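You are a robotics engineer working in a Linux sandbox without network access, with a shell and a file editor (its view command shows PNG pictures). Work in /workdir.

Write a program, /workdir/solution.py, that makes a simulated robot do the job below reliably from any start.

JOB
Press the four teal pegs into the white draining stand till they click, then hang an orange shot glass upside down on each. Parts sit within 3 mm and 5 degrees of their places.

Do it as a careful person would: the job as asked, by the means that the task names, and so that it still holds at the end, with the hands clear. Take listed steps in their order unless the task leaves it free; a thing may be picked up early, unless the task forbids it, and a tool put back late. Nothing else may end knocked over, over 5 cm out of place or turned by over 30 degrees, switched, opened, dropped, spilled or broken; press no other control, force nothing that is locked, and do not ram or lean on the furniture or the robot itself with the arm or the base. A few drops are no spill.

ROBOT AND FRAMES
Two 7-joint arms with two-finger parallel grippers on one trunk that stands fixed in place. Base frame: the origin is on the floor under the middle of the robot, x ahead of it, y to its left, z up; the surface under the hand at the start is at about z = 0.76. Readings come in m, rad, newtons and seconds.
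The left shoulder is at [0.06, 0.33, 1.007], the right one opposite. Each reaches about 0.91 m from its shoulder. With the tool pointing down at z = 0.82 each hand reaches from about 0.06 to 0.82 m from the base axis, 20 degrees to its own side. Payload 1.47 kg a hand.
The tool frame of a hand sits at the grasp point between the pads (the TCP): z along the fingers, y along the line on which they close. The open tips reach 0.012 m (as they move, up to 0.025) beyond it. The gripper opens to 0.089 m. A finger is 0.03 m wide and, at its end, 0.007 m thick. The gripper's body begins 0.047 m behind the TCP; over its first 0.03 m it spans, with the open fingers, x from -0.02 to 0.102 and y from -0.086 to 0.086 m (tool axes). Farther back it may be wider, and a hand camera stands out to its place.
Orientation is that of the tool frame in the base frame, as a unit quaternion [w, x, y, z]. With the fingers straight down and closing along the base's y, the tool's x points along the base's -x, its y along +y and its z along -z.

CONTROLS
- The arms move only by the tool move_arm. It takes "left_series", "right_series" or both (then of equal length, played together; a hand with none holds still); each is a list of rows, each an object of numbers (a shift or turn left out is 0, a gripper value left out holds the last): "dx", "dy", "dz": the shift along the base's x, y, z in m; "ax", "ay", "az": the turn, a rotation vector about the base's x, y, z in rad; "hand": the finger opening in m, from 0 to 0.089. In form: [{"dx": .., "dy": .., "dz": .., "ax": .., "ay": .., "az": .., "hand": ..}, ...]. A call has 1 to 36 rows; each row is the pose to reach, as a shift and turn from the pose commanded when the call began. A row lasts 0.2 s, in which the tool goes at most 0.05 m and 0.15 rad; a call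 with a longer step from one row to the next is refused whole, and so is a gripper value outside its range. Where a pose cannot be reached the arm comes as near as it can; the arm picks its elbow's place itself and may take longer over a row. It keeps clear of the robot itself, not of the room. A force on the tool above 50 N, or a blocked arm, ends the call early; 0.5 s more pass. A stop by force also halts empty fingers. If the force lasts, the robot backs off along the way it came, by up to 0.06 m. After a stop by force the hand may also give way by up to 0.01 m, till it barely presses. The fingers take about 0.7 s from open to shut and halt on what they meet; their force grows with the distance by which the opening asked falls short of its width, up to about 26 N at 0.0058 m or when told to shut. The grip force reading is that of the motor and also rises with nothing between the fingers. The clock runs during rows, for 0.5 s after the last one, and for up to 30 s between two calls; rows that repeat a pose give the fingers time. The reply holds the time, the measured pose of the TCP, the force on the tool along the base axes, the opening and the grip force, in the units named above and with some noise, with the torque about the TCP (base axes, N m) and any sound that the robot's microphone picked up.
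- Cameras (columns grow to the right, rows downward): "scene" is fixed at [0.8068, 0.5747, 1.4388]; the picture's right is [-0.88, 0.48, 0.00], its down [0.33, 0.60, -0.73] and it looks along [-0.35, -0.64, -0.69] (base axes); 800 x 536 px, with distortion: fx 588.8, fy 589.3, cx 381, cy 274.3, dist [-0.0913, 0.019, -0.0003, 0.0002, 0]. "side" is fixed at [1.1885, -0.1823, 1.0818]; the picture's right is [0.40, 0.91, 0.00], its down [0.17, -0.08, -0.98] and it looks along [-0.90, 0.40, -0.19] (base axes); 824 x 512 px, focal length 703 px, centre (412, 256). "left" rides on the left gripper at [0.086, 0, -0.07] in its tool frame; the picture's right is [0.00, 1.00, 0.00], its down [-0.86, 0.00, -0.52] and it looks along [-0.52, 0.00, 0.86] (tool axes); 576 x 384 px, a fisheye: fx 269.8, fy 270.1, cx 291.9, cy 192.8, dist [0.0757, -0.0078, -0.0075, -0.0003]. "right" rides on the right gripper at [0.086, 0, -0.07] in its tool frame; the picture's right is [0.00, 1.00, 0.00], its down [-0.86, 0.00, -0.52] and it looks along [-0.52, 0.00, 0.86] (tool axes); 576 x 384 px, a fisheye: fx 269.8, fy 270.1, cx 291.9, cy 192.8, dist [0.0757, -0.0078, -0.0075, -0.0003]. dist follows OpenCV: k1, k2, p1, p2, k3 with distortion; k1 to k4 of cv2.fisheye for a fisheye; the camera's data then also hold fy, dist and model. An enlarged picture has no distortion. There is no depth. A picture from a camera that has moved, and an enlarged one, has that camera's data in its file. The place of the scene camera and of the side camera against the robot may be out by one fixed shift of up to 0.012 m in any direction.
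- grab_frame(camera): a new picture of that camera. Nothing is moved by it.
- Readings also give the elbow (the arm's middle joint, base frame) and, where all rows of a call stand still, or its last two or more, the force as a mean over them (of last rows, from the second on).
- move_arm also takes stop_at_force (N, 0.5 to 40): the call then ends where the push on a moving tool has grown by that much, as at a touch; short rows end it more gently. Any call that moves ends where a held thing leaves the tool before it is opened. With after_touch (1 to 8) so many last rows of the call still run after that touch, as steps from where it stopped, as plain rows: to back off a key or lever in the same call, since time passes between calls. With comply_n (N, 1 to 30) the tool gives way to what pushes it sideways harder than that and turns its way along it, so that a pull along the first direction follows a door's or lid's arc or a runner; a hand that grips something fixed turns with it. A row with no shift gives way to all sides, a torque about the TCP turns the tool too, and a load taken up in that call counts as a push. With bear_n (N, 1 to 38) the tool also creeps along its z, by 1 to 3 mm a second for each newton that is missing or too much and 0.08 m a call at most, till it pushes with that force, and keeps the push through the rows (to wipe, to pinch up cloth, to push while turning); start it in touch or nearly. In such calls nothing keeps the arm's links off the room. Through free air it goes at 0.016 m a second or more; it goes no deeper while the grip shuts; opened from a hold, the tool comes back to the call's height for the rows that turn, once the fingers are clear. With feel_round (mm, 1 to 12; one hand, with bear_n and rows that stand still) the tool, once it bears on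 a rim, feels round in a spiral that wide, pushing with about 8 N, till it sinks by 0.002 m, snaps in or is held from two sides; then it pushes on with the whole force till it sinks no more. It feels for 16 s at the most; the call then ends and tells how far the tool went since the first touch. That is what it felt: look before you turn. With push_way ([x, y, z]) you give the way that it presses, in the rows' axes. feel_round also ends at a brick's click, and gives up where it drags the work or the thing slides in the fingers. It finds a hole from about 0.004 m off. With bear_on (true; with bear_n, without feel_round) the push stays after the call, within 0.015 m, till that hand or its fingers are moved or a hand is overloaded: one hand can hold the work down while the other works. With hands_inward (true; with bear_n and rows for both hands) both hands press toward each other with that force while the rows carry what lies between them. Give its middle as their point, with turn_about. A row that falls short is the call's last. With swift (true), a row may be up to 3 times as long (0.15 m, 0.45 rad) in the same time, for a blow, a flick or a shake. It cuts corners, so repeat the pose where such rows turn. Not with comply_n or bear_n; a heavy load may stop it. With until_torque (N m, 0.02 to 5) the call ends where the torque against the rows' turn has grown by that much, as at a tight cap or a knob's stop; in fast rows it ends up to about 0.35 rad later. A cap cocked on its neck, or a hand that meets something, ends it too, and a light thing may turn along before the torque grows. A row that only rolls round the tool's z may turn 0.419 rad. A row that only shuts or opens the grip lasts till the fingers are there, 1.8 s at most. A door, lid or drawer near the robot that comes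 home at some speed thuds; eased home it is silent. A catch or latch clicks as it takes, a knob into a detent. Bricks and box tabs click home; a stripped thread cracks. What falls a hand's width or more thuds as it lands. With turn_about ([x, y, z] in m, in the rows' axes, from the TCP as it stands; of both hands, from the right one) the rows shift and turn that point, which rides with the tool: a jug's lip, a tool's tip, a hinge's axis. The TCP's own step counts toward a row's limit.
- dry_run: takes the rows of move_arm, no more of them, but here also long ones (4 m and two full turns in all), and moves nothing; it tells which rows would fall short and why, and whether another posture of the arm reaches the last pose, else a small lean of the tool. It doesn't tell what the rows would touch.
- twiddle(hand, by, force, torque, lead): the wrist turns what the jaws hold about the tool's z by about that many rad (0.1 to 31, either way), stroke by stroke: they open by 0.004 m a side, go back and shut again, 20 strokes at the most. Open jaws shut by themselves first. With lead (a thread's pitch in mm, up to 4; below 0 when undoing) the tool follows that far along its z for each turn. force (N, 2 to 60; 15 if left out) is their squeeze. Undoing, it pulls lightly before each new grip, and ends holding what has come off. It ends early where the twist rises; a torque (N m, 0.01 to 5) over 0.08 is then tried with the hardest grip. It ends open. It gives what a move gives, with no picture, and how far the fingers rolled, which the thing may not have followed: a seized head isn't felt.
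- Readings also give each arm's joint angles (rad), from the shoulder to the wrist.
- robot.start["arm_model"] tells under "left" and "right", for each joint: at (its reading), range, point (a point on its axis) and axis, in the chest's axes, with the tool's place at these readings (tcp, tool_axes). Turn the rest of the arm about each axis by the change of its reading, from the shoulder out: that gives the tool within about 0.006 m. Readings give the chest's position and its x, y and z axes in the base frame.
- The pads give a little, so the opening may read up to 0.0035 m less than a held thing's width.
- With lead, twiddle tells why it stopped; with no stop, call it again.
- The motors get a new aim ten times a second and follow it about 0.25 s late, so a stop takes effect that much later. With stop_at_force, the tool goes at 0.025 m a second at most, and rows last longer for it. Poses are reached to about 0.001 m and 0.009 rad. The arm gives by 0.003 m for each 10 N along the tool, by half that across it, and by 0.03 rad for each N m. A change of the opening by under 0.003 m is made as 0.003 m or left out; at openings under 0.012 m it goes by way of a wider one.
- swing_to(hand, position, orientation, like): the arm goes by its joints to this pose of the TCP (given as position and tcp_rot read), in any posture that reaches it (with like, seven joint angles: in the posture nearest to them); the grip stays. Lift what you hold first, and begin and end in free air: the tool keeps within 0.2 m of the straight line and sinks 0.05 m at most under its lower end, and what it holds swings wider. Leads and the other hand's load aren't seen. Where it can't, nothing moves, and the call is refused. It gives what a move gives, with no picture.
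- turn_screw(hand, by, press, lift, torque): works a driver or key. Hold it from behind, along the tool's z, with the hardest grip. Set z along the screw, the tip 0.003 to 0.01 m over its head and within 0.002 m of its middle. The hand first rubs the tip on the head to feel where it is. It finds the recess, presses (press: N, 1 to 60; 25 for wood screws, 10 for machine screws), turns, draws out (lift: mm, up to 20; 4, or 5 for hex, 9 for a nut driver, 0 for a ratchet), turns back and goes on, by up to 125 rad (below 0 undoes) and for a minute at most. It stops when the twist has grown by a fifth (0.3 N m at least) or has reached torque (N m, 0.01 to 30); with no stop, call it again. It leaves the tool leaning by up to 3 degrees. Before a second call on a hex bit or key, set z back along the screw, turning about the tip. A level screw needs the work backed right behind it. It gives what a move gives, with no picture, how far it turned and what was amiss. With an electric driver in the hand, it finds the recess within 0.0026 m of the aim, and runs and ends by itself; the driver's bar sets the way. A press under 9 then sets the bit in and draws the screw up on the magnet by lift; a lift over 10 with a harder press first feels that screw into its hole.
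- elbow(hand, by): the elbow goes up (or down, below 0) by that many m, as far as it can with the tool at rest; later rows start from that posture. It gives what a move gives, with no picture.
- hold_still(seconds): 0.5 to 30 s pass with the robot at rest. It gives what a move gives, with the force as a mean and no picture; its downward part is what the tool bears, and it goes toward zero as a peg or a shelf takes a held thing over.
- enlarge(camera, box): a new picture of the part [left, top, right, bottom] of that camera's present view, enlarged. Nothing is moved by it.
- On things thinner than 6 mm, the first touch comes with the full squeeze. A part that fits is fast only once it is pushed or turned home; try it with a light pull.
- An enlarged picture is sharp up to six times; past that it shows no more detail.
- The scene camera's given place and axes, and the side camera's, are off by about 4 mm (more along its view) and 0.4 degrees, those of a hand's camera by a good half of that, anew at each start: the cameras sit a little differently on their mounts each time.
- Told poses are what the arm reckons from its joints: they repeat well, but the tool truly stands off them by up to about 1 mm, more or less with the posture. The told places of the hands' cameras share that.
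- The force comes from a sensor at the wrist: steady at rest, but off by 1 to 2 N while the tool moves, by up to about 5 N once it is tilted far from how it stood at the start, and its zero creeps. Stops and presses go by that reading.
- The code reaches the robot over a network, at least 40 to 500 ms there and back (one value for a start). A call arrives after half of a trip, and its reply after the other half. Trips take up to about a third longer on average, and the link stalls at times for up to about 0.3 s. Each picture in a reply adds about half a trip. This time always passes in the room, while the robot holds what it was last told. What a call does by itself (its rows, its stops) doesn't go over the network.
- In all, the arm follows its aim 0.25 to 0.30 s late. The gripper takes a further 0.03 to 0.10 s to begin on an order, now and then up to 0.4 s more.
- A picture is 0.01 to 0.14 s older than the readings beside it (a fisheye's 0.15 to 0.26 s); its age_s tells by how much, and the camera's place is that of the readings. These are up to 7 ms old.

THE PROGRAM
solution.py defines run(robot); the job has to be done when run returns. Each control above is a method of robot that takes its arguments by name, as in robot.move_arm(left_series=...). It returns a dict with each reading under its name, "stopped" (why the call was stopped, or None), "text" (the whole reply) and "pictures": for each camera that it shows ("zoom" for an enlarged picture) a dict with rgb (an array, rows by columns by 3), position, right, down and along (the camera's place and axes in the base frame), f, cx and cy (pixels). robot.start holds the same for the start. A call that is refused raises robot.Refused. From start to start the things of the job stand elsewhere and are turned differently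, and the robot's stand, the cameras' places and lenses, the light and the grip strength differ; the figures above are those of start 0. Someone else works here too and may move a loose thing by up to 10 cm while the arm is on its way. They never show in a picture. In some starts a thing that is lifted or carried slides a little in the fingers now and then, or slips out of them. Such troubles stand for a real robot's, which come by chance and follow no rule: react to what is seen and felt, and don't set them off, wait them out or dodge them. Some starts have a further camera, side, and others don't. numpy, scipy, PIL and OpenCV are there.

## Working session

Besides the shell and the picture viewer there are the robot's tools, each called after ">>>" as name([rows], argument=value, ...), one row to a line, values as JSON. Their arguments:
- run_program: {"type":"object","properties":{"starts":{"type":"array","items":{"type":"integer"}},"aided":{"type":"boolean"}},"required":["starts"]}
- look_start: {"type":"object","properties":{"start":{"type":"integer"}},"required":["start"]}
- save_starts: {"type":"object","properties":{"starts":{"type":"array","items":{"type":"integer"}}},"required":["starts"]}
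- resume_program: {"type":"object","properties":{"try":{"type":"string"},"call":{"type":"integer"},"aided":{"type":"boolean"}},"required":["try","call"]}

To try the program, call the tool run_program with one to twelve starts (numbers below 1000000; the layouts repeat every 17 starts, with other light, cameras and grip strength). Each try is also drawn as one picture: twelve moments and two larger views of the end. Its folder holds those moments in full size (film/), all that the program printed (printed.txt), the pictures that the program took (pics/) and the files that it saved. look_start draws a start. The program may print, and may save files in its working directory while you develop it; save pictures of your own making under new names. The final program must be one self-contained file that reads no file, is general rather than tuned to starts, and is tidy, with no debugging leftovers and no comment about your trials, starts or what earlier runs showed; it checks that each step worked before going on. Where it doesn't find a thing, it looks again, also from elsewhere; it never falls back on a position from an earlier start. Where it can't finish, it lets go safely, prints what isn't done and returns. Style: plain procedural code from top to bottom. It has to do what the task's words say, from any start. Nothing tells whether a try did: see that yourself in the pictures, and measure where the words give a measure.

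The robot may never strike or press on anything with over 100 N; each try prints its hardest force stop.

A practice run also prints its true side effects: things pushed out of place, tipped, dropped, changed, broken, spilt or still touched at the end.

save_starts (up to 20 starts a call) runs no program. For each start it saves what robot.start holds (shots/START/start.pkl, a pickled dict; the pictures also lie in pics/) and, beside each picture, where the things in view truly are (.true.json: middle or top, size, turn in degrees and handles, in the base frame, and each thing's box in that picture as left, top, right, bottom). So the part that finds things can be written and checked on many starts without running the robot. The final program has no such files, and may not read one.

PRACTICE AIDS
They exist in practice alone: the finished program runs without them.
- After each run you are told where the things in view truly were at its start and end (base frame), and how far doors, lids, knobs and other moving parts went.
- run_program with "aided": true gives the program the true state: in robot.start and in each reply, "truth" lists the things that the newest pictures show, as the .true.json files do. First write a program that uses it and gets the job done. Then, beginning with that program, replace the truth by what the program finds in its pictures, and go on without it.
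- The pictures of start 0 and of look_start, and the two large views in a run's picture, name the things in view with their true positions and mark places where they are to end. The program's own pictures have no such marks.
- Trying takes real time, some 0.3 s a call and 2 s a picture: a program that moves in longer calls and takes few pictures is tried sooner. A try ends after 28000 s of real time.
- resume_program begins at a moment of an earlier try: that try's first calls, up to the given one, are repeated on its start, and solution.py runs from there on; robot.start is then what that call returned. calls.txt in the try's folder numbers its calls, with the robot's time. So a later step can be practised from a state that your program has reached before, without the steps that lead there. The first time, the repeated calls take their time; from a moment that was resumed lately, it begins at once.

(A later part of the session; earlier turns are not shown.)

```bash
cd /workdir && wc -l src/*.py dev/*.py && cat src/1_geom.py
```

```text
  150 src/1_geom.py
  351 src/2_vision.py
  211 src/3_motion.py
  142 src/4_look.py
  342 src/5_job.py
  127 dev/base.py
   12 dev/data.py
   30 dev/e1.py
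   58 dev/e2.py
   33 dev/e3.py
   18 dev/e4.py
   43 dev/e5.py
    6 dev/edit.py
   33 dev/lib.py
   16 dev/mont.py
    9 dev/show.py
   10 dev/summ.py
   18 dev/t1.py
   21 dev/t10.py
   32 dev/t11.py
   22 dev/t2.py
   16 dev/t3.py
   18 dev/t4.py
   19 dev/t5.py
   17 dev/t6.py
   16 dev/t7.py
    8 dev/t8.py
   31 dev/t9.py
  102 dev/wrap.py
 1911 total
"""Press four pegs into the draining stand, then hang a shot glass upside down on each.

Poses are 4 x 4 matrices in the base frame. A peg's or a glass's own frame has its origin at the end that
is lowest when the job is done (the peg's tip, the glass's mouth) and its z along the axis.
"""
import functools
import itertools
from types import SimpleNamespace

import cv2
import numpy as np
from scipy.ndimage import maximum_filter
from scipy.optimize import least_squares
from scipy.spatial.transform import Rotation

HANDS = ("left", "right")
SIDE = {"left": 1.0, "right": -1.0}
OTHER = {"left": "right", "right": "left"}
X, Y, Z = np.eye(3)

TABLE = 0.76
BOARD_TOP = TABLE + 0.009
BOARD = (-0.135, 0.135, -0.16, 0.16, -0.009, 0.0)
STRIP = (-0.034, -0.008, -0.135, 0.135, 0.0, 0.013)
TRAY = (-0.042, 0.042, -0.152, 0.152, -0.02, -0.007)
SOCKETS = np.array([[0.0, y, 0.0] for y in (-0.114, -0.038, 0.038, 0.114)])
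SOCKET_TOP = BOARD_TOP + 0.02
SPIGOT = 0.011
GLASS_DEPTH = 0.0555
LENGTH = {"peg": 0.081, "glass": 0.064}
CYLINDERS = {
    "socket": [(-0.02, 0.0, 0.0125)],
    "peg": [(0.0, 0.011, 0.005), (0.011, 0.014, 0.011), (0.014, 0.071, 0.007), (0.071, 0.081, 0.0135)],
    "glass": [(0.0, 0.021, 0.023), (0.021, 0.043, 0.0217), (0.043, 0.064, 0.0204)],
}
MEETING = np.array([0.47, 0.0, TABLE + 0.18])
CAMERA_AT = np.array([0.086, 0.0, -0.07])
CAMERA_DOWN = 31.3


class Setback(Exception):
    """A step did not work out; the table has to be looked over before going on."""


# ---------------------------------------------------------------- poses

def unit(v):
    return np.asarray(v, float) / np.linalg.norm(v)


def turn(vector):
    return Rotation.from_rotvec(vector).as_matrix()


def turn_of(matrix):
    return Rotation.from_matrix(matrix).as_rotvec()


def pose_of(position, rotation=np.eye(3)):
    pose = np.eye(4)
    pose[:3, :3], pose[:3, 3] = rotation, position
    return pose


def shifted(pose, by):
    return pose_of(pose[:3, 3] + by, pose[:3, :3])


def place(pose, points):
    """Points of the pose's frame in the frame outside it."""
    return np.asarray(points) @ pose[:3, :3].T + pose[:3, 3]


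def local(pose, points):
    """Points of the outer frame in the pose's own frame."""
    return (np.asarray(points) - pose[:3, 3]) @ pose[:3, :3]


def along(position, axis):
    """A pose with its z along the axis and, unless that is upright, its x as far up as it goes."""
    axis = unit(axis)
    up = Z if abs(axis[2]) < 0.9 else X
    x = unit(up - axis * (up @ axis))
    return pose_of(position, np.c_[x, np.cross(axis, x), axis])


def pointing(heading, lean):
    """The tool pointing down and by `lean` toward `heading` (degrees), its camera on the upper side."""
    return turn(np.radians(heading) * Z) @ turn(-np.radians(lean) * Y) @ np.diag([1.0, -1.0, -1.0])


def middle(kind, pose):
    return place(pose, LENGTH.get(kind, 0.0) / 2 * Z)


def squared(kind, pose):
    """The same thing with its frame set square to the table; an axis that is nearly upright is taken as upright."""
    axis = pose[:3, 2] if abs(pose[2, 2]) < 0.998 else Z * np.sign(pose[2, 2])
    return along(middle(kind, pose) - LENGTH[kind] / 2 * axis, axis)


def angle(a, b):
    return np.degrees(np.arccos(np.clip(unit(a) @ unit(b), -1, 1)))


# ---------------------------------------------------------------- the hand's shape

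def reach_of_tips(width):
    return np.sqrt(0.055 ** 2 - (width / 2 - 0.009) ** 2) - 0.03


def hand_boxes(width):
    """Boxes (x0, x1, y0, y1, z0, z1) in the tool frame; the first eleven can show in the hand's camera."""
    e, h = reach_of_tips(width), width / 2
    finger = [(-0.016, 0.016, h, h + 0.007, e - 0.04, e),
              (-0.009, 0.009, h + 0.007, h + 0.014, e - 0.042, e - 0.007),
              (-0.015, 0.015, h, h + 0.02, e - 0.075, e - 0.04),
              (-0.009, 0.009, h + 0.014, h + 0.035, e - 0.075, e - 0.044),
              (-0.007, 0.007, h + 0.02, 0.055 + 0.35 * width, e - 0.1, e - 0.057)]
    mirrored = [(x0, x1, -y1, -y0, z0, z1) for x0, x1, y0, y1, z0, z1 in finger]
    return np.array(finger + mirrored + [(-0.02, 0.028, -0.052, 0.052, -0.077, -0.047),
                                         (-0.038, 0.038, -0.052, 0.052, -0.15, -0.077),
                                         (-0.057, -0.03, -0.02, 0.02, -0.122, -0.082),
                                         (0.07, 0.108, -0.014, 0.014, -0.105, -0.068),
                                         (0.03, 0.08, -0.007, 0.007, -0.13, -0.09),
                                         (-0.042, 0.042, -0.055, 0.055, -0.29, -0.15)])


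def box_points(box, spacing):
    """Points on the faces of a box."""
    ticks = [np.linspace(a, b, int(np.ceil((b - a) / spacing)) + 1) for a, b in np.reshape(box, (3, 2))]
    points = np.stack(np.meshgrid(*ticks), -1).reshape(-1, 3)
    return points[(points[:, [0, 0, 1, 1, 2, 2]] == np.asarray(box)).any(1)]


def box_distance(points, box):
    low, high = np.reshape(box, (3, 2)).T
    out = np.maximum(low - points, points - high)
    return np.linalg.norm(np.maximum(out, 0), axis=-1) + np.minimum(out.max(-1), 0)


def solid_distance(points, cylinders):
    radius, height = np.hypot(points[..., 0], points[..., 1]), points[..., 2]
    nearest = np.inf
    for low, high, r in cylinders:
        a, b = radius - r, np.maximum(low - height, height - high)
        nearest = np.minimum(nearest, np.hypot(np.maximum(a, 0), np.maximum(b, 0)) + np.minimum(np.maximum(a, b), 0))
    return nearest
```

```bash
cd /workdir && cat src/2_vision.py
```

```text
# ---------------------------------------------------------------- pictures

def camera_pose(picture):
    return pose_of(picture["position"], np.c_[picture["right"], picture["down"], picture["along"]])


def make_view(picture, hand):
    """An enlarged picture of a hand's camera, with a mask of the pixels to go by."""
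    told = camera_pose(picture)
    view = {"rgb": np.asarray(picture["rgb"]), "hand": hand, "told": told, "camera": told,
            "f": picture["f"], "centre": np.array([picture["cx"], picture["cy"]]), "maps": {}}
    view["free"] = np.zeros(view["rgb"].shape[:2], np.uint8)
    view["free"][3:-3, 3:-3] = 1
    return view


def hide(view, points):
    cv2.fillConvexPoly(view["free"], cv2.convexHull(np.clip(project(view, points), -2e4, 2e4).astype(np.int32)), 0)


def remount(view, error):
    """Apply a camera's mounting error (shift and turn, in its own axes) to the view."""
    view["camera"] = view["told"] @ pose_of(error[:3], turn(error[3:]))
    return view


def project(view, points):
    p = local(view["camera"], points)
    return view["centre"] + view["f"] * p[..., :2] / np.maximum(p[..., 2:], 1e-3)


def sight_lines(view, pixels):
    p = (np.asarray(pixels, float) - view["centre"]) / view["f"]
    return np.concatenate([p, np.ones_like(p[..., :1])], -1) @ view["camera"][:3, :3].T


def pixel_values(image, pixels):
    """The image at the nearest pixels; the border's value outside it."""
    u = np.clip(np.rint(pixels[..., 0]), 0, image.shape[1] - 1).astype(int)
    v = np.clip(np.rint(pixels[..., 1]), 0, image.shape[0] - 1).astype(int)
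    return image[v, u]


def shows(view, points):
    return pixel_values(view["free"], project(view, points)) > 0


def tealness(view):
    r, g, b = cv2.split(cv2.GaussianBlur(view["rgb"].astype(np.float32), (0, 0), 0.8))
    return np.clip((np.minimum(g, b) - r) / (np.maximum(g, b) + 15), 0.06, 0.45)


def edge_map(view, sort, blur=0):
    """How clear and how directed the edges are: cosine and sine of twice their normal's angle, as bytes."""
    if (sort, blur) not in view["maps"]:
        if blur:
            edges = cv2.GaussianBlur(edge_map(view, sort), (0, 0), blur)
        else:
            image = tealness(view) if sort == "teal" else np.log(view["rgb"].astype(np.float32) + 20)
            image = cv2.GaussianBlur(image, (0, 0), 0.7 if sort == "sharp" else 1.0)
            gx, gy = (np.atleast_3d(cv2.Sobel(image, cv2.CV_32F, *d)) / 8 for d in ((1, 0), (0, 1)))
            tensor = np.dstack([(gx * gx - gy * gy).sum(2), (2 * gx * gy).sum(2), (gx * gx + gy * gy).sum(2)])
            tensor = cv2.GaussianBlur(tensor, (0, 0), 0.8 if sort == "sharp" else 1.2)
            least = {"faint": 0.008, "sharp": 0.04, "teal": 0.05}[sort]
            grain = max(4 * np.median(tensor[::4, ::4, 2]), least ** 2)
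            edges = tensor[..., :2] / (tensor[..., 2:] + grain) * view["free"][..., None]
            edges = np.rint(128 + 127 * edges).astype(np.uint8)
        view["maps"][sort, blur] = edges
    return view["maps"][sort, blur]


# ---------------------------------------------------------------- outlines and how they fit the pictures

def circle(centre, radius, count):
    """Rows of a point and the outline's direction there."""
    t = np.arange(count) * 2 * np.pi / count
    c, s = np.cos(t), np.sin(t)
    return np.c_[centre + radius * np.c_[c, s, 0 * t], -s, c, 0 * t]


def line(a, b, count):
    a, b = np.array(a), np.array(b)
    return np.c_[a + np.outer((np.arange(count) + 0.5) / count, b - a), np.tile(unit(b - a), (count, 1))]


def rectangle(box, spacing):
    x0, x1, y0, y1, _, z = box
    corners = np.array([[x0, y0, z], [x1, y0, z], [x1, y1, z], [x0, y1, z]])
    return np.vstack([line(a, b, int(np.linalg.norm(b - a) / spacing)) for a, b in zip(corners, np.roll(corners, 1, 0))])


CURVES = {
    "board": np.vstack([rectangle(BOARD, 0.008), rectangle(STRIP, 0.008)]),
    "stand": np.vstack([circle(p, r, 20) for p in SOCKETS for r in (0.0051, 0.0123)] + [rectangle(TRAY, 0.006)]),
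    "socket": np.vstack([circle(0 * Z, 0.0051, 40), circle(0 * Z, 0.0123, 40)]),
    "peg": np.vstack([circle(z * Z, r, n) for z, r, n in [(0.0005, 0.0046, 12), (0.011, 0.0108, 48), (0.0135, 0.0108, 48),
                                                          (0.014, 0.007, 24), (0.075, 0.0134, 36), (0.079, 0.0134, 48),
                                                          (0.081, 0.01145, 36)]]),
    "glass": np.vstack([circle(0.0003 * Z, 0.02285, 36), circle(0.0003 * Z, 0.0211, 28), circle(0.0628 * Z, 0.0185, 36)]),
}
GLASS_BOTTOM_INSIDE, GLASS_BOTTOM_OUTSIDE = circle(0.056 * Z, 0.0172, 24), circle(0.064 * Z, 0.017, 20)
FLANKS = {"peg": [(0.001, 0.0047, 0.011, 0.0047, 4), (0.014, 0.007, 0.07, 0.007, 20)],
          "glass": [(0.0, 0.0228, 0.063, 0.0186, 28)]}
PEG_PROFILE = np.array([(0.0, 0.0047), (0.0109, 0.0047), (0.011, 0.0108), (0.0135, 0.0108), (0.0136, 0.007),
                        (0.07, 0.007), (0.075, 0.0134), (0.079, 0.0134), (0.081, 0.01145)])


def outline(kind, pose, eye, silhouette=False):
    """Points and directions of the thing's edges as seen from the eye, in the base frame."""
    eye = local(pose, eye)
    rows = [CURVES[kind]]
    for s0, r0, s1, r1, count in FLANKS.get(kind, ()):
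        cosine = (r0 + (r1 - r0) / (s1 - s0) * (eye[2] - s0)) / (np.hypot(eye[0], eye[1]) + 1e-9)
        for sign in (-1, 1) if abs(cosine) < 1 else ():
            out = turn((np.arctan2(eye[1], eye[0]) + sign * np.arccos(cosine)) * Z) @ X
            rows.append(line(r0 * out + s0 * Z, r1 * out + s1 * Z, 1 + int(count * np.hypot(*unit(eye)[:2]))))
    if kind == "glass":
        rows.append(GLASS_BOTTOM_OUTSIDE if eye[2] > LENGTH["glass"] else GLASS_BOTTOM_INSIDE)
    rows = np.vstack(rows)
    if kind == "peg":
        sight = eye - rows[:, :3]
        sight /= np.linalg.norm(sight, axis=1, keepdims=True)
        p = rows[:, None, :3] + np.arange(-0.085 * silhouette, 0.085, 0.001)[:, None] * sight[:, None]
        radius = np.interp(p[..., 2], *PEG_PROFILE.T, left=0, right=0)
        rows = rows[(np.hypot(p[..., 0], p[..., 1]) > radius - 0.0002).all(1)]
    return place(pose, rows[:, :3]), rows[:, 3:] @ pose[:3, :3].T


def moved(kind, pose, twist):
    """The pose shifted by twist[:3] and turned about the thing's middle by twist[3:]."""
    centre, rotation = middle(kind, pose), turn(twist[3:])
    return pose_of(centre + twist[:3] + rotation @ (pose[:3, 3] - centre), rotation @ pose[:3, :3])


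def freedom(shifts=(), turns=()):
    """The ways in which a fit may move a thing: vectors as long as the range to search."""
    return np.array([np.r_[v, 0, 0, 0] for v in shifts] + [np.r_[0, 0, 0, v] for v in turns])


def on_table(shift, degrees=0.0):
    return freedom([shift * X, shift * Y], [np.radians(degrees) * Z] if degrees else [])


def any_way(pose, shift, degrees):
    return freedom(shift * np.eye(3), np.radians(degrees) * pose[:3, :2].T)


def traces(views, kind, pose, sort, ways):
    """For each view: the outline's pixels, its normals, how each way moves the pixels, and one pixel's share of it."""
    found = []
    for view in views:
        points, directions = outline(kind, pose, view["camera"][:3, 3], sort == "teal")
        seen = shows(view, points)
        if seen.sum() >= 5:
            points, directions = points[seen], directions[seen]
            pixels, arms = project(view, points), points - middle(kind, pose)
            du, dv = (project(view, points + 1e-4 * directions) - pixels).T
            slopes = [10 * (project(view, points + 0.1 * (way[:3] + np.cross(way[3:], arms))) - pixels) for way in ways]
            found.append((view, pixels, np.arctan2(du, -dv), np.array(slopes), 1 / len(seen)))
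    return found


def agreement(found, sort, trials, blur=0):
    """For each trial (a mix of the ways) how well edges lie along the outline, and in how many views' worth it lies."""
    total, count = np.zeros(len(trials)), 0
    for view, pixels, normals, slopes, share in found:
        spots = (pixels + np.tensordot(trials, slopes, 1)).astype(np.float32)
        edges = cv2.remap(edge_map(view, sort, blur), spots, None, cv2.INTER_LINEAR, borderValue=(128, 128))
        total += (edges.reshape(len(trials), -1) - 128.0) @ np.c_[np.cos(2 * normals), np.sin(2 * normals)].ravel() * share / 127
        count += len(pixels) * share
    return total / max(count, 0.3), count


def match(views, kind, pose, sort):
    """How well the thing at this pose agrees with the views (up to 1), and in how many views' worth it lies."""
    score, count = agreement(traces(views, kind, pose, sort, on_table(0.001)), sort, np.zeros((1, 2)))
    return score[0], count


def fit(views, kind, pose, sort, ways, trust=0.005, seed=0):
    """Move the thing in the given ways till its outline lies on the edges; gives the pose and its match.

    The search narrows from round to round, last in the ways that change the pictures least. Going a whole way
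    has to gain `trust` in the match.
    """
    random, gone, reach = np.random.default_rng(seed), np.zeros(len(ways)), np.inf
    while reach > 0.3 and (found := traces(views, kind, pose, sort, ways)):
        across = np.hstack([slopes[..., 0] * np.cos(normals) + slopes[..., 1] * np.sin(normals)
                            for _, _, normals, slopes, _ in found])
        mixes, effects, _ = np.linalg.svd(across / np.sqrt(across.shape[1]), full_matrices=False)
        reach = min(0.6 * reach, effects[0])
        draws = random.uniform(-1, 1, (30 * len(ways) ** 2, len(effects)))
        draws[0] = 0
        trials = draws * np.minimum(1, reach / (effects + 1e-9)) @ mixes.T
        score = agreement(found, sort, trials, 0 if reach < 4 else 2 if reach < 11 else 5)[0]
        best = np.argsort(trust * ((gone + trials) ** 2).sum(1) - score)[:len(ways)]
        step = trials[best[np.abs(draws[best] - draws[best[0]]).max(1) < 0.6]].mean(0)
        pose, gone = moved(kind, pose, step @ ways), gone + step
    return pose, match(views, kind, pose, sort)[0]


def best_views(views, kind, pose, count=7):
    """The views that show most of the thing, the nearer ones first."""
    points = place(pose, CURVES[kind][::3, :3])
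    worth = [shows(v, points).mean() - np.linalg.norm(v["camera"][:3, 3] - pose[:3, 3]) for v in views]
    return [views[i] for i in np.argsort(worth)[::-1][:count] if shows(views[i], points).any()]


# ---------------------------------------------------------------- finding things

AREA = np.array([[0.2, -0.6], [1.0, 0.65]])


def likely_places(views, kind, rest, height, headings, cell, count):
    """Slide and turn the outline of the thing, resting as in `rest`, over the edges on the plane at `height`."""
    size = tuple(int(n) for n in (AREA[1] - AREA[0]) / cell)
    summed, weight = np.zeros(size[::-1], np.complex64), np.zeros(size[::-1], np.float32)
    for view in views:
        camera = view["camera"]
        plane = camera[:3, :3].T @ np.c_[cell * X, cell * Y, np.r_[AREA[0], height] - camera[:3, 3]]
        to_pixels = np.c_[np.diag([view["f"], view["f"], 0])[:, :2], np.r_[view["centre"], 1]] @ plane
        edges, free = (cv2.warpPerspective(image, to_pixels, size, flags=cv2.INTER_LINEAR | cv2.WARP_INVERSE_MAP)
                       for image in (edge_map(view, "faint", 2), view["free"]))
        free = cv2.erode(free, np.ones((3, 3)))
        edges = (edges.astype(np.float32) - 128) / 127
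        summed += free * (edges[..., 0] - 1j * edges[..., 1]) * np.exp(2j * np.arctan2(camera[1, 0], camera[0, 0]))
        weight += free
    summed /= weight + 0.7
    parts = np.ascontiguousarray(summed.real), np.ascontiguousarray(summed.imag)
    best, best_heading = np.full(size[::-1], -1.0), np.zeros(size[::-1])
    for heading in headings:
        pose = moved(kind, rest, np.r_[0, 0, 0, np.radians(heading) * Z])
        points, directions = outline(kind, pose, middle(kind, pose) + 10 * Z)
        near = np.abs(points[:, 2] - height) < 0.014
        cells = np.rint((points[near] - middle(kind, pose))[:, :2] / cell).astype(int)
        twice = 2 * np.arctan2(directions[near, 0], -directions[near, 1])
        half, score = np.abs(cells).max(), 0
        for part, share in zip(parts, (np.cos(twice), np.sin(twice))):
            kernel = np.zeros((2 * half + 1, 2 * half + 1), np.float32)
            np.add.at(kernel, (cells[:, 1] + half, cells[:, 0] + half), share / len(share))
            score = score + cv2.filter2D(part, -1, kernel, borderType=cv2.BORDER_CONSTANT)
        best_heading[score > best] = heading
        best = np.maximum(best, score)
    rows, columns = np.nonzero(best == maximum_filter(best, int(0.02 / cell)))
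    poses = []
    for i in np.argsort(-best[rows, columns])[:count]:
        shift = AREA[0] + cell * np.array([columns[i], rows[i]]) - middle(kind, rest)[:2]
        poses.append(moved(kind, rest, np.r_[shift, 0, np.radians(best_heading[rows[i], columns[i]]) * Z]))
    return poses


def find_flat(views, kind, height, headings):
    """The board or the stand: its pose and its match."""
    guesses = likely_places(views, kind, pose_of(height * Z), height, headings, 0.003, 3)
    return max((fit(views, kind, pose, "faint", on_table(0.005, 2.5)) for pose in guesses), key=lambda f: f[1])


def camera_errors(views, stand):
    """Both cameras' mounting errors, from where the sockets show in views from many sides."""
    sightings = []
    for view, socket in itertools.product(views, SOCKETS):
        pose = pose_of(place(stand, socket))
        if shows(view, place(pose, CURVES["socket"][:, :3])).all():
            pose, score = fit([view], "socket", pose, "sharp", on_table(0.006))
            if score > 0.25:
                sightings.append((view, socket, project(view, pose[:3, 3])))

    def misses(guess):
        pose = moved("stand", stand, np.r_[guess[12:14], 0, guess[14] * Z])
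        out = [guess[:12] / np.tile([0.002] * 3 + [0.004] * 3, 2)]
        for view, socket, pixel in sightings:
            error = guess[6 * HANDS.index(view["hand"]):][:6]
            out.append((project(remount(dict(view), error), place(pose, socket)) - pixel) / 1.5)
        return np.concatenate(out)

    solved = least_squares(misses, np.zeros(15), loss="soft_l1", x_scale=0.001).x
    return {"left": solved[:6], "right": solved[6:12]}


def peg_cores(views):
    """Points that lie deep inside something teal in the views that show them."""
    points, depths = [np.zeros((0, 3))], []
    for view in views:
        teal = cv2.morphologyEx((tealness(view) > 0.22).astype(np.uint8), cv2.MORPH_CLOSE, np.ones((5, 5)))
        depth = cv2.distanceTransform(teal | (1 - view["free"]), cv2.DIST_L2, 5) * teal / view["f"]
        depths.append(depth)
        eye = view["camera"][:3, 3]
        rows, columns = np.nonzero(depth[::4, ::4] * (eye[2] - TABLE) > 0.0045)
        sight = sight_lines(view, 4 * np.c_[columns, rows])
        for z in np.arange(TABLE + 0.008, TABLE + 0.105, 0.002):
            points.append(eye + sight * (z - eye[2]) / sight[:, 2:])
    cells = np.rint((np.vstack(points) + 4) / 0.002).astype(np.int64)
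    points = cells[np.unique(cells @ [1, 2 ** 14, 2 ** 28], return_index=True)[1]] * 0.002 - 4
    votes = {}
    for view, depth in zip(views, depths):
        pixels = project(view, points)
        seen = pixel_values(view["free"], pixels) > 0
        deep = pixel_values(depth, pixels) * local(view["camera"], points)[:, 2] > 0.004
        eye = tuple(view["told"][:3, 3].round(2))
        votes[eye] = np.maximum(votes.get(eye, 0), seen * (1 + deep))
    yes, no = (sum(v == mark for v in votes.values()) for mark in (2, 1))
    return points[(yes >= 2) & (no <= yes // 4)]


def find_pegs(views):
    points, random, pegs = peg_cores(views), np.random.default_rng(0), []
    for _ in range(12):
        if len(points) < 40:
            break
        best = np.zeros(len(points), bool)
        for a in points[random.integers(len(points), size=150)]:
            gap = np.linalg.norm(points - a, axis=1)
            partners = points[(gap > 0.025) & (gap < 0.07)]
            if len(partners):
                b = partners[random.integers(len(partners))]
                p = local(along((a + b) / 2, b - a), points)
                core = (np.hypot(p[:, 0], p[:, 1]) < 0.004) & (np.abs(p[:, 2]) < 0.05)
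                best = core if core.sum() > best.sum() else best
        if best.sum() < 30:
            break
        centre = points[best].mean(0)
        axis = np.linalg.svd(points[best] - centre, full_matrices=False)[2][0]
        fits = []
        for up in (axis, -axis):
            pose = along(centre + up * (((points[best] - centre) @ up).max() - 0.078), up)
            ways = np.vstack([any_way(pose, 0.003, 5), freedom([0.007 * up])])
            fits.append(fit(best_views(views, "peg", pose), "peg", pose, "teal", ways))
        pose, score = max(fits, key=lambda f: f[1])
        taken = best
        if score > 0.25:
            pegs.append((score, pose))
            taken = best | (solid_distance(local(pose, points), CYLINDERS["peg"]) < 0.005)
        points = points[~taken]
    return pegs


def find_glasses(views):
    rests = []
    for floor in (BOARD_TOP, TABLE):
        rests += [(along((floor + 0.064) * Z, -Z), floor + 0.064, [0], 6),
                  (along(floor * Z, Z), floor + 0.064, [0], 2),
                  (along((floor + 0.023) * Z, [1, 0, -0.0625]), floor + 0.021, range(0, 180, 6), 6)]
    found = []
    for rest, height, headings, count in rests:
        lying = len(headings) > 1
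        for pose in likely_places(views, "glass", rest, height, headings, 0.0015, count):
            near = best_views(views, "glass", pose)
            for start in [pose] + lying * [moved("glass", pose, np.r_[0, 0, 0, np.pi * Z])]:
                pose, score = fit(near, "glass", start, "faint", on_table(0.005, 8 * lying))
                found.append((score * min(match(near, "glass", pose, "faint")[1] / 2.5, 1), pose))
    return [(score, pose) for score, pose in found if score > 0.37]
```

```bash
cd /workdir && cat src/3_motion.py src/4_look.py
```

```text
# ---------------------------------------------------------------- what the arms reach and what is in their way

EASY_POSTURE = np.array([0.3, 0.3, 0.0, 1.8, 0.0, 0.8, 0.0])
FIRST_GUESSES = np.array([[0.3, 0.3, 0.0, 1.8, twist, bend, roll] for roll in (-2.0, 0.0, 2.0)
                          for twist, bend in ((0.0, 0.8), (1.4, 1.3), (-1.4, 1.3))])
LEAST_ELBOW_BEND = 0.85


def arm_model(start, hand):
    model = start["arm_model"][hand]
    chest = pose_of(start["chest position"], np.transpose(start["chest axes"]))
    low, high = np.transpose(model["range"]) + [[0.15], [-0.15]]
    low[3] = LEAST_ELBOW_BEND
    return {"at": np.array(model["at"]), "low": low, "high": high, "points": place(chest, model["point"]),
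            "axes": [unit(chest[:3, :3] @ axis) for axis in model["axis"]],
            "tool": chest @ pose_of(model["tcp"], turn(turn_of(np.transpose(model["tool_axes"]))))}


def forward(arm, joints):
    """For rows of joint angles: the tool's poses, a point on each joint's axis, and those axes."""
    frames, points, axes = np.tile(np.eye(4), (len(joints), 1, 1)), [], []
    for axis, point, angles in zip(arm["axes"], arm["points"], (joints - arm["at"]).T[:, :, None, None]):
        points.append(frames[:, :3] @ np.r_[point, 1])
        axes.append(frames[:, :3, :3] @ axis)
        k = np.zeros((4, 4))
        k[:3, :3], k[:3, 3] = np.cross(np.eye(3), axis), np.cross(point, axis)
        frames = frames @ (np.eye(4) + np.sin(angles) * k + (1 - np.cos(angles)) * (k @ k))
    return frames @ arm["tool"], np.stack(points, 1), np.stack(axes, 1)


def postures(arm, poses, guesses=FIRST_GUESSES):
    """The easiest joint angles for each tool pose, and their strain: infinite where the pose is out of reach."""
    goals, joints = np.repeat(poses, len(guesses), 0), np.tile(guesses, (len(poses), 1))
    for _ in range(25):
        tools, points, axes = forward(arm, joints)
        off = Rotation.from_matrix(goals[:, :3, :3] @ tools[:, :3, :3].transpose(0, 2, 1)).as_rotvec()
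        miss = np.c_[goals[:, :3, 3] - tools[:, :3, 3], 0.25 * off]
        slopes = np.concatenate([np.cross(axes, tools[:, None, :3, 3] - points), 0.25 * axes], 2)
        step = (slopes @ np.linalg.solve(slopes.transpose(0, 2, 1) @ slopes + 4e-4 * np.eye(6), miss[..., None]))[..., 0]
        joints = np.clip(joints + step / np.maximum(1, np.abs(step).max(1, keepdims=True) / 0.4), arm["low"], arm["high"])
    strain = np.linalg.norm((joints - EASY_POSTURE) * [1, 1, 1, 1, 0.7, 1, 0.5], axis=1)
    strain[(np.linalg.norm(miss, axis=1) > 0.001) | (points[:, 3:, 2].min(1) < TABLE + 0.17)] = np.inf
    best = strain.reshape(len(poses), -1).argmin(1) + len(guesses) * np.arange(len(poses))
    return joints[best], strain[best]


@functools.lru_cache(maxsize=None)
def hand_points(width):
    spacings = [0.004, 0.006, 0.008, 0.008, 0.01] * 2 + [0.012] * 5 + [0.02]
    return np.vstack([box_points(box, s) for box, s in zip(hand_boxes(width), spacings)])


@functools.lru_cache(maxsize=None)
def thing_points(kind):
    return np.vstack([circle(z * Z, r, 16)[:, :3] for low, high, r in CYLINDERS[kind]
                      for z in np.linspace(low, high, 2 + int((high - low) / 0.008))])


def hand_distance(points, width):
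    return np.min([box_distance(points, box) for box in hand_boxes(width)])


def room_distance(w, points):
    """The least distance from the points to the table and what is on it. Ground that hasn't been seen counts as high."""
    points = points[points[:, 2] < TABLE + 0.2]
    if not len(points) or w.stand is None:
        return points[:, 2].min(initial=1.0) - TABLE - 0.16
    height, on_board, on_stand = points[:, 2] - TABLE, local(w.board, points), local(w.stand, points)
    gaps = [height, box_distance(on_board, BOARD), box_distance(on_board, STRIP), box_distance(on_stand, TRAY),
            np.maximum(BOARD[1] + 0.015 - on_board[:, 0], height - 0.16),
            np.maximum(np.maximum(0.3 - np.abs(on_board[:, 1]), height - 0.035), 0.0025)]
    gaps += [solid_distance(on_stand - socket, CYLINDERS["socket"]) for socket in SOCKETS]
    gaps += [solid_distance(local(thing["pose"], points), CYLINDERS[thing["kind"]]) for thing in w.things]
    return np.min(gaps)


def clearance(w, hand, poses):
    """The least distance from the hand and its load, at these poses, to the room and to the other hand and its load."""
    own = hand_points(round(width_of(w, hand), 3))
    if w.held[hand]:
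        own = np.vstack([own, place(w.held[hand]["in_hand"], thing_points(w.held[hand]["kind"]))])
    points = np.vstack([place(pose, own) for pose in poses])
    other, load = OTHER[hand], w.held[OTHER[hand]]
    near = local(tool_pose(w, other), points)
    near = near[np.linalg.norm(near + 0.1 * Z, axis=1) < 0.25]
    gaps = [room_distance(w, points)]
    if len(near):
        gaps.append(hand_distance(near, width_of(w, other)))
    if len(near) and load:
        gaps.append(solid_distance(local(load["in_hand"], near), CYLINDERS[load["kind"]]).min())
    return min(gaps)


# ---------------------------------------------------------------- moving

def tool_pose(w, hand):
    q = w.reading[hand + "_tcp_rot"]
    return pose_of(w.reading[hand + "_position"], Rotation.from_quat([*q[1:], q[0]]).as_matrix())


def width_of(w, hand):
    return float(w.reading[hand + "_width"])


def difference(start, end):
    return np.r_[end[:3, 3] - start[:3, 3], turn_of(end[:3, :3] @ start[:3, :3].T)]


def row_of(twist):
    return dict(zip(("dx", "dy", "dz", "ax", "ay", "az"), map(float, twist)))


def in_steps(path, step):
    """Poses along the straight lines between those of the path, at most `step` and 0.12 rad apart."""
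    poses = []
    for start, end in zip(path, path[1:]):
        twist = difference(start, end)
        count = int(max(np.linalg.norm(twist[:3]) / step, np.linalg.norm(twist[3:]) / 0.12)) + 1
        poses += [pose_of(start[:3, 3] + t * twist[:3], turn(t * twist[3:]) @ start[:3, :3])
                  for t in np.arange(1, count + 1) / count]
    return poses


def take_note(w, reply):
    """Keep the readings, and notice a thing that has left the fingers."""
    w.reading = reply
    w.clicks += any(word in line for line in reply["text"].splitlines() if line.startswith("heard")
                    for word in ("snap", "click"))
    for hand, thing in w.held.items():
        if thing and width_of(w, hand) < 0.6 * thing["width"]:
            w.held[hand] = None
            raise Setback(f"a {thing['kind']} has slipped out of the {hand} hand")
    return reply["stopped"]


def play(w, hand, rows, **options):
    return take_note(w, w.robot.move_arm(**{hand + "_series": rows}, **options))


def move(w, hand, path, step=0.04, **options):
    """Go straight from pose to pose; tells why the arm stopped early, if it did."""
    poses = in_steps([tool_pose(w, hand)] + path, step) + path[-1:]
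    for i in range(0, len(poses), 21):
        here = tool_pose(w, hand)
        stopped = play(w, hand, [row_of(difference(here, pose)) for pose in poses[i:i + 21]], **options)
        if stopped:
            return stopped
    return None


def glide(w, hand, path, step=0.04, within=0.003, **options):
    """Move through free air and end within that distance of the path's last pose, as far as the arm can."""
    for _ in range(4):
        stopped = move(w, hand, path, step, **options)
        if stopped:
            raise Setback(f"the {hand} arm was stopped: {stopped}")
        path, miss = path[-1:], np.linalg.norm(difference(tool_pose(w, hand), path[-1]) * [1, 1, 1, 0.08, 0.08, 0.08])
        if miss < within:
            return
    if miss > 0.004:
        raise Setback(f"the {hand} arm doesn't get where it should")


def set_width(w, hand, width):
    if abs(width - width_of(w, hand)) > 0.001:
        play(w, hand, [{"hand": float(width)}])


def in_reach(w, hand, path):
    twists = np.array([difference(tool_pose(w, hand), pose) for pose in path])
    for before, twist in zip(twists, twists[1:]):
        if np.linalg.norm(twist[3:] - before[3:]) > np.pi:
            twist[3:] -= 2 * np.pi * unit(twist[3:])
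    return "every row is in reach" in w.robot.dry_run(**{hand + "_series": [row_of(t) for t in twists]})["text"]


def raised(pose, floor):
    return shifted(pose, max(floor - pose[2, 3], 0.0) * Z)


def travel(w, hand, goal, then=()):
    """Go to the goal as low as is safe, in a posture from which the poses in `then` can be reached."""
    arm, here, now = w.arms[hand], tool_pose(w, hand), np.array(w.reading[hand + "_joint angles"])
    (joints,), (strain,) = postures(arm, [goal])
    if np.isinf(strain):
        raise Setback(f"the {hand} arm can't reach a place")
    margin = min(0.015, clearance(w, hand, [here, goal]) - 0.001)
    shares = np.linspace(0, 1, 2 + int(np.abs(joints - now).max() / 0.4))
    between = forward(arm, now + np.outer(shares, joints - now))[0]
    for floor in TABLE + np.array([0.0, 0.14, 0.18, 0.22, 0.26, 0.3, 0.36]):
        start, end = raised(here, floor), raised(goal, floor)
        path = [start] + [pose_of(start[:3, 3] + t * (end - start)[:3, 3], pose[:3, :3])
                          for t, pose in zip(shares[1:-1], between[1:-1])] + [end, goal]
        if clearance(w, hand, in_steps([here] + path, 0.015)) > margin and in_reach(w, hand, path + list(then)):
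            return glide(w, hand, path)
    start, end = raised(here, TABLE + 0.3), raised(goal, TABLE + 0.3)
    if min(clearance(w, hand, in_steps(leg, 0.015)) for leg in ([here, start], [end, goal])) <= margin:
        raise Setback(f"the {hand} hand finds no free way")
    move(w, hand, [start])
    like = postures(arm, [end], [joints])[0][0]
    x, y, z, s = Rotation.from_matrix(end[:3, :3]).as_quat()
    take_note(w, w.robot.swing_to(hand=hand, position=end[:3, 3].tolist(), orientation=[s, x, y, z], like=like.tolist()))
    if not in_reach(w, hand, [goal] + list(then)):
        raise Setback(f"the {hand} arm can't reach a place")
    return glide(w, hand, [goal])


def park(w, hand):
    rest = pose_of([0.38, 0.33 * SIDE[hand], TABLE + 0.26], pointing(0, 15))
    if np.linalg.norm(difference(tool_pose(w, hand), rest)) > 0.03:
        travel(w, hand, rest)
# ---------------------------------------------------------------- looking

TILES = ([110, 10, 300, 200], [284, 10, 474, 200], [197, 140, 387, 330])
# Places of the left camera (x, y, height over the table) and its headings; the right one's are mirrored.
# The first is in the base frame, the others are counted from the stand.
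OVERVIEW = [(0.58, 0.14, 0.4, 0)]
CLOSE_BY = [(-0.3, 0.14, 0.34, 0), (-0.14, 0.22, 0.34, -55), (-0.2, 0.04, 0.34, 45), (-0.1, 0.0, 0.32, -30)]
FARTHER_OUT = [(-0.02, 0.16, 0.36, -10), (-0.2, 0.34, 0.38, 0), (-0.38, 0.3, 0.38, 0), (-0.4, 0.05, 0.36, -30)]
EDGES = {"peg": "sharp", "glass": "faint", "socket": "sharp"}
LEAST_MATCH = {"peg": 0.3, "glass": 0.3, "socket": 0.3}


def look(w, hand, box):
    picture = w.robot.enlarge(camera=hand, box=[int(v) for v in box])["pictures"]["zoom"]
    return remount(make_view(picture, hand), w.camera_errors[hand])


def look_at(w, hand, things):
    """An enlarged view of these things, each a kind and a pose."""
    lens = w.robot.start["pictures"][hand]
    points = np.vstack([place(pose, thing_points(kind)) for kind, pose in things])
    x, y, z = local(tool_pose(w, hand) @ w.mounts[hand], points).T
    off = np.arctan2(np.hypot(x, y), z)
    stretch = lens["f"] * off * (1 + lens["dist"][0] * off ** 2) / np.hypot(x, y)
    pixels = np.c_[lens["cx"] + stretch * x, lens["cy"] + stretch * y]
    half = np.clip(np.ptp(pixels, axis=0).max() // 2 + 20, 48, 130)
    centre = np.clip((pixels.min(0) + pixels.max(0)) // 2, half, np.array(lens["rgb"].shape[1::-1]) - half)
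    return look(w, hand, np.r_[centre - half, centre + half])


def without_hand(w, hand, view):
    for box in hand_boxes(width_of(w, hand))[:11] + 0.002 * np.array([-1, 1] * 3):
        hide(view, place(tool_pose(w, hand), box_points(box, 1.0)))
    if w.held[hand]:
        kind, pose = held_at(w, hand)
        hide(view, place(pose, 1.3 * thing_points(kind) - 0.01 * Z))
    return view


def look_round(w, stops, origin):
    views = []
    for hand in HANDS:
        park(w, OTHER[hand])
        for x, y, height, heading in stops:
            rotation = pointing(heading * SIDE[hand], CAMERA_DOWN)
            eye = np.array([origin[0] + x, origin[1] + y * SIDE[hand], TABLE + height])
            pose = pose_of(eye - rotation @ CAMERA_AT, rotation)
            if np.isfinite(postures(w.arms[hand], [pose])[1][0]):
                travel(w, hand, pose)
                views += [without_hand(w, hand, look(w, hand, box)) for box in TILES]
    return views


def find_stand(w, views):
    stand, score = find_flat(views, "stand", SOCKET_TOP, range(-90, 90, 3))
    if score < 0.2:
        raise Setback("the stand can't be seen")
    w.stand, w.board = stand, find_flat(views, "board", BOARD_TOP, range(-180, 180, 3))[0]


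def seat(w, kind, k):
    """Where the peg's tip or the glass's mouth is to end at this socket."""
    return place(w.stand, SOCKETS[k]) + Z * (-SPIGOT + (kind == "glass") * (LENGTH["peg"] - GLASS_DEPTH))


def socket_of(w, thing):
    """The socket in which this peg stands or over which this glass hangs, if any."""
    for k in range(4):
        off = thing["pose"][:3, 3] - seat(w, thing["kind"], k)
        if np.linalg.norm(off) < 0.007 and angle(thing["pose"][:3, 2], Z) < 12:
            return k
    return None


def placed(w, kind):
    return {socket_of(w, thing): thing for thing in w.things if thing["kind"] == kind and socket_of(w, thing) is not None}


def take_stock(w, views):
    """Find all pegs and glasses; tells whether there are four of each."""
    things = []
    for k in sorted(w.clicked):
        peg, glass = (pose_of(seat(w, kind, k)) for kind in ("peg", "glass"))
        near = best_views(views, "glass", glass, 10)
        glass, score = fit(near, "glass", glass, "faint", np.vstack([on_table(0.005), any_way(glass, 0.001, 2)[2:]]))
        if score > 0.4:
            things += [{"kind": "peg", "pose": peg}, {"kind": "glass", "pose": glass}]
        elif fit(near, "peg", peg, "teal", on_table(0.003))[1] > 0.2:
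            things.append({"kind": "peg", "pose": peg})
        else:
            w.clicked.remove(k)
    complete = True
    for kind, finder, apart in (("peg", find_pegs, 0.016), ("glass", find_glasses, 0.036)):
        missing = 4 - sum(thing["kind"] == kind for thing in things + [t for t in w.held.values() if t])
        for score, pose in sorted(finder(views) if missing else [], key=lambda f: -f[0]):
            if missing and all(solid_distance(local(t["pose"], middle(kind, pose)), CYLINDERS[t["kind"]]) > apart / 4
                               and (t["kind"] != kind or np.linalg.norm(middle(kind, t["pose"]) - middle(kind, pose)) > apart)
                               for t in things):
                things.append({"kind": kind, "pose": squared(kind, pose)})
                missing -= 1
        complete &= not missing
    w.things = things
    return complete


def survey(w):
    """Look the table over with both hands' cameras, from farther out as well if something is missing."""
    views = look_round(w, OVERVIEW, (0, 0))
    find_stand(w, views)
    views += look_round(w, CLOSE_BY, w.stand[:2, 3])
    if not w.calibrated:
        find_stand(w, views)
        w.camera_errors, w.calibrated = camera_errors(views, w.stand), True
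        views = [remount(view, w.camera_errors[view["hand"]]) for view in views]
    find_stand(w, views)
    if not take_stock(w, views):
        take_stock(w, views + look_round(w, FARTHER_OUT, w.stand[:2, 3]))


def find_again(view, thing):
    """Correct the thing's place by a close view, which also shows whether it is still there."""
    kind, pose = thing["kind"], thing["pose"]
    ways = on_table(0.005, 4 * (abs(pose[2, 2]) < 0.9))
    pose, score = max((fit([view], kind, pose, EDGES[kind], ways, seed=seed) for seed in range(3)), key=lambda f: f[1])
    if score < LEAST_MATCH[kind]:
        raise Setback(f"a {kind} isn't where it was")
    thing["pose"] = pose


def held_at(w, hand):
    return w.held[hand]["kind"], tool_pose(w, hand) @ w.held[hand]["in_hand"]


def measure_held(w, hand, views):
    """Find how the thing sits in the fingers now; it may have slid or swung between the pads."""
    (kind, pose), tool = held_at(w, hand), tool_pose(w, hand)
    x, y, z = tool[:3, :3].T
    ways = freedom([0.004 * x, 0.002 * y, 0.004 * z], [0.07 * y, 0.035 * unit(np.cross(y, pose[:3, 2]))])
    pose, score = max((fit(views, kind, pose, EDGES[kind], ways, 0.015, seed) for seed in range(3)), key=lambda f: f[1])
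    if score < LEAST_MATCH[kind]:
        raise Setback(f"the {kind} in the {hand} hand can't be made out")
    w.held[hand]["in_hand"] = np.linalg.inv(tool) @ pose
```

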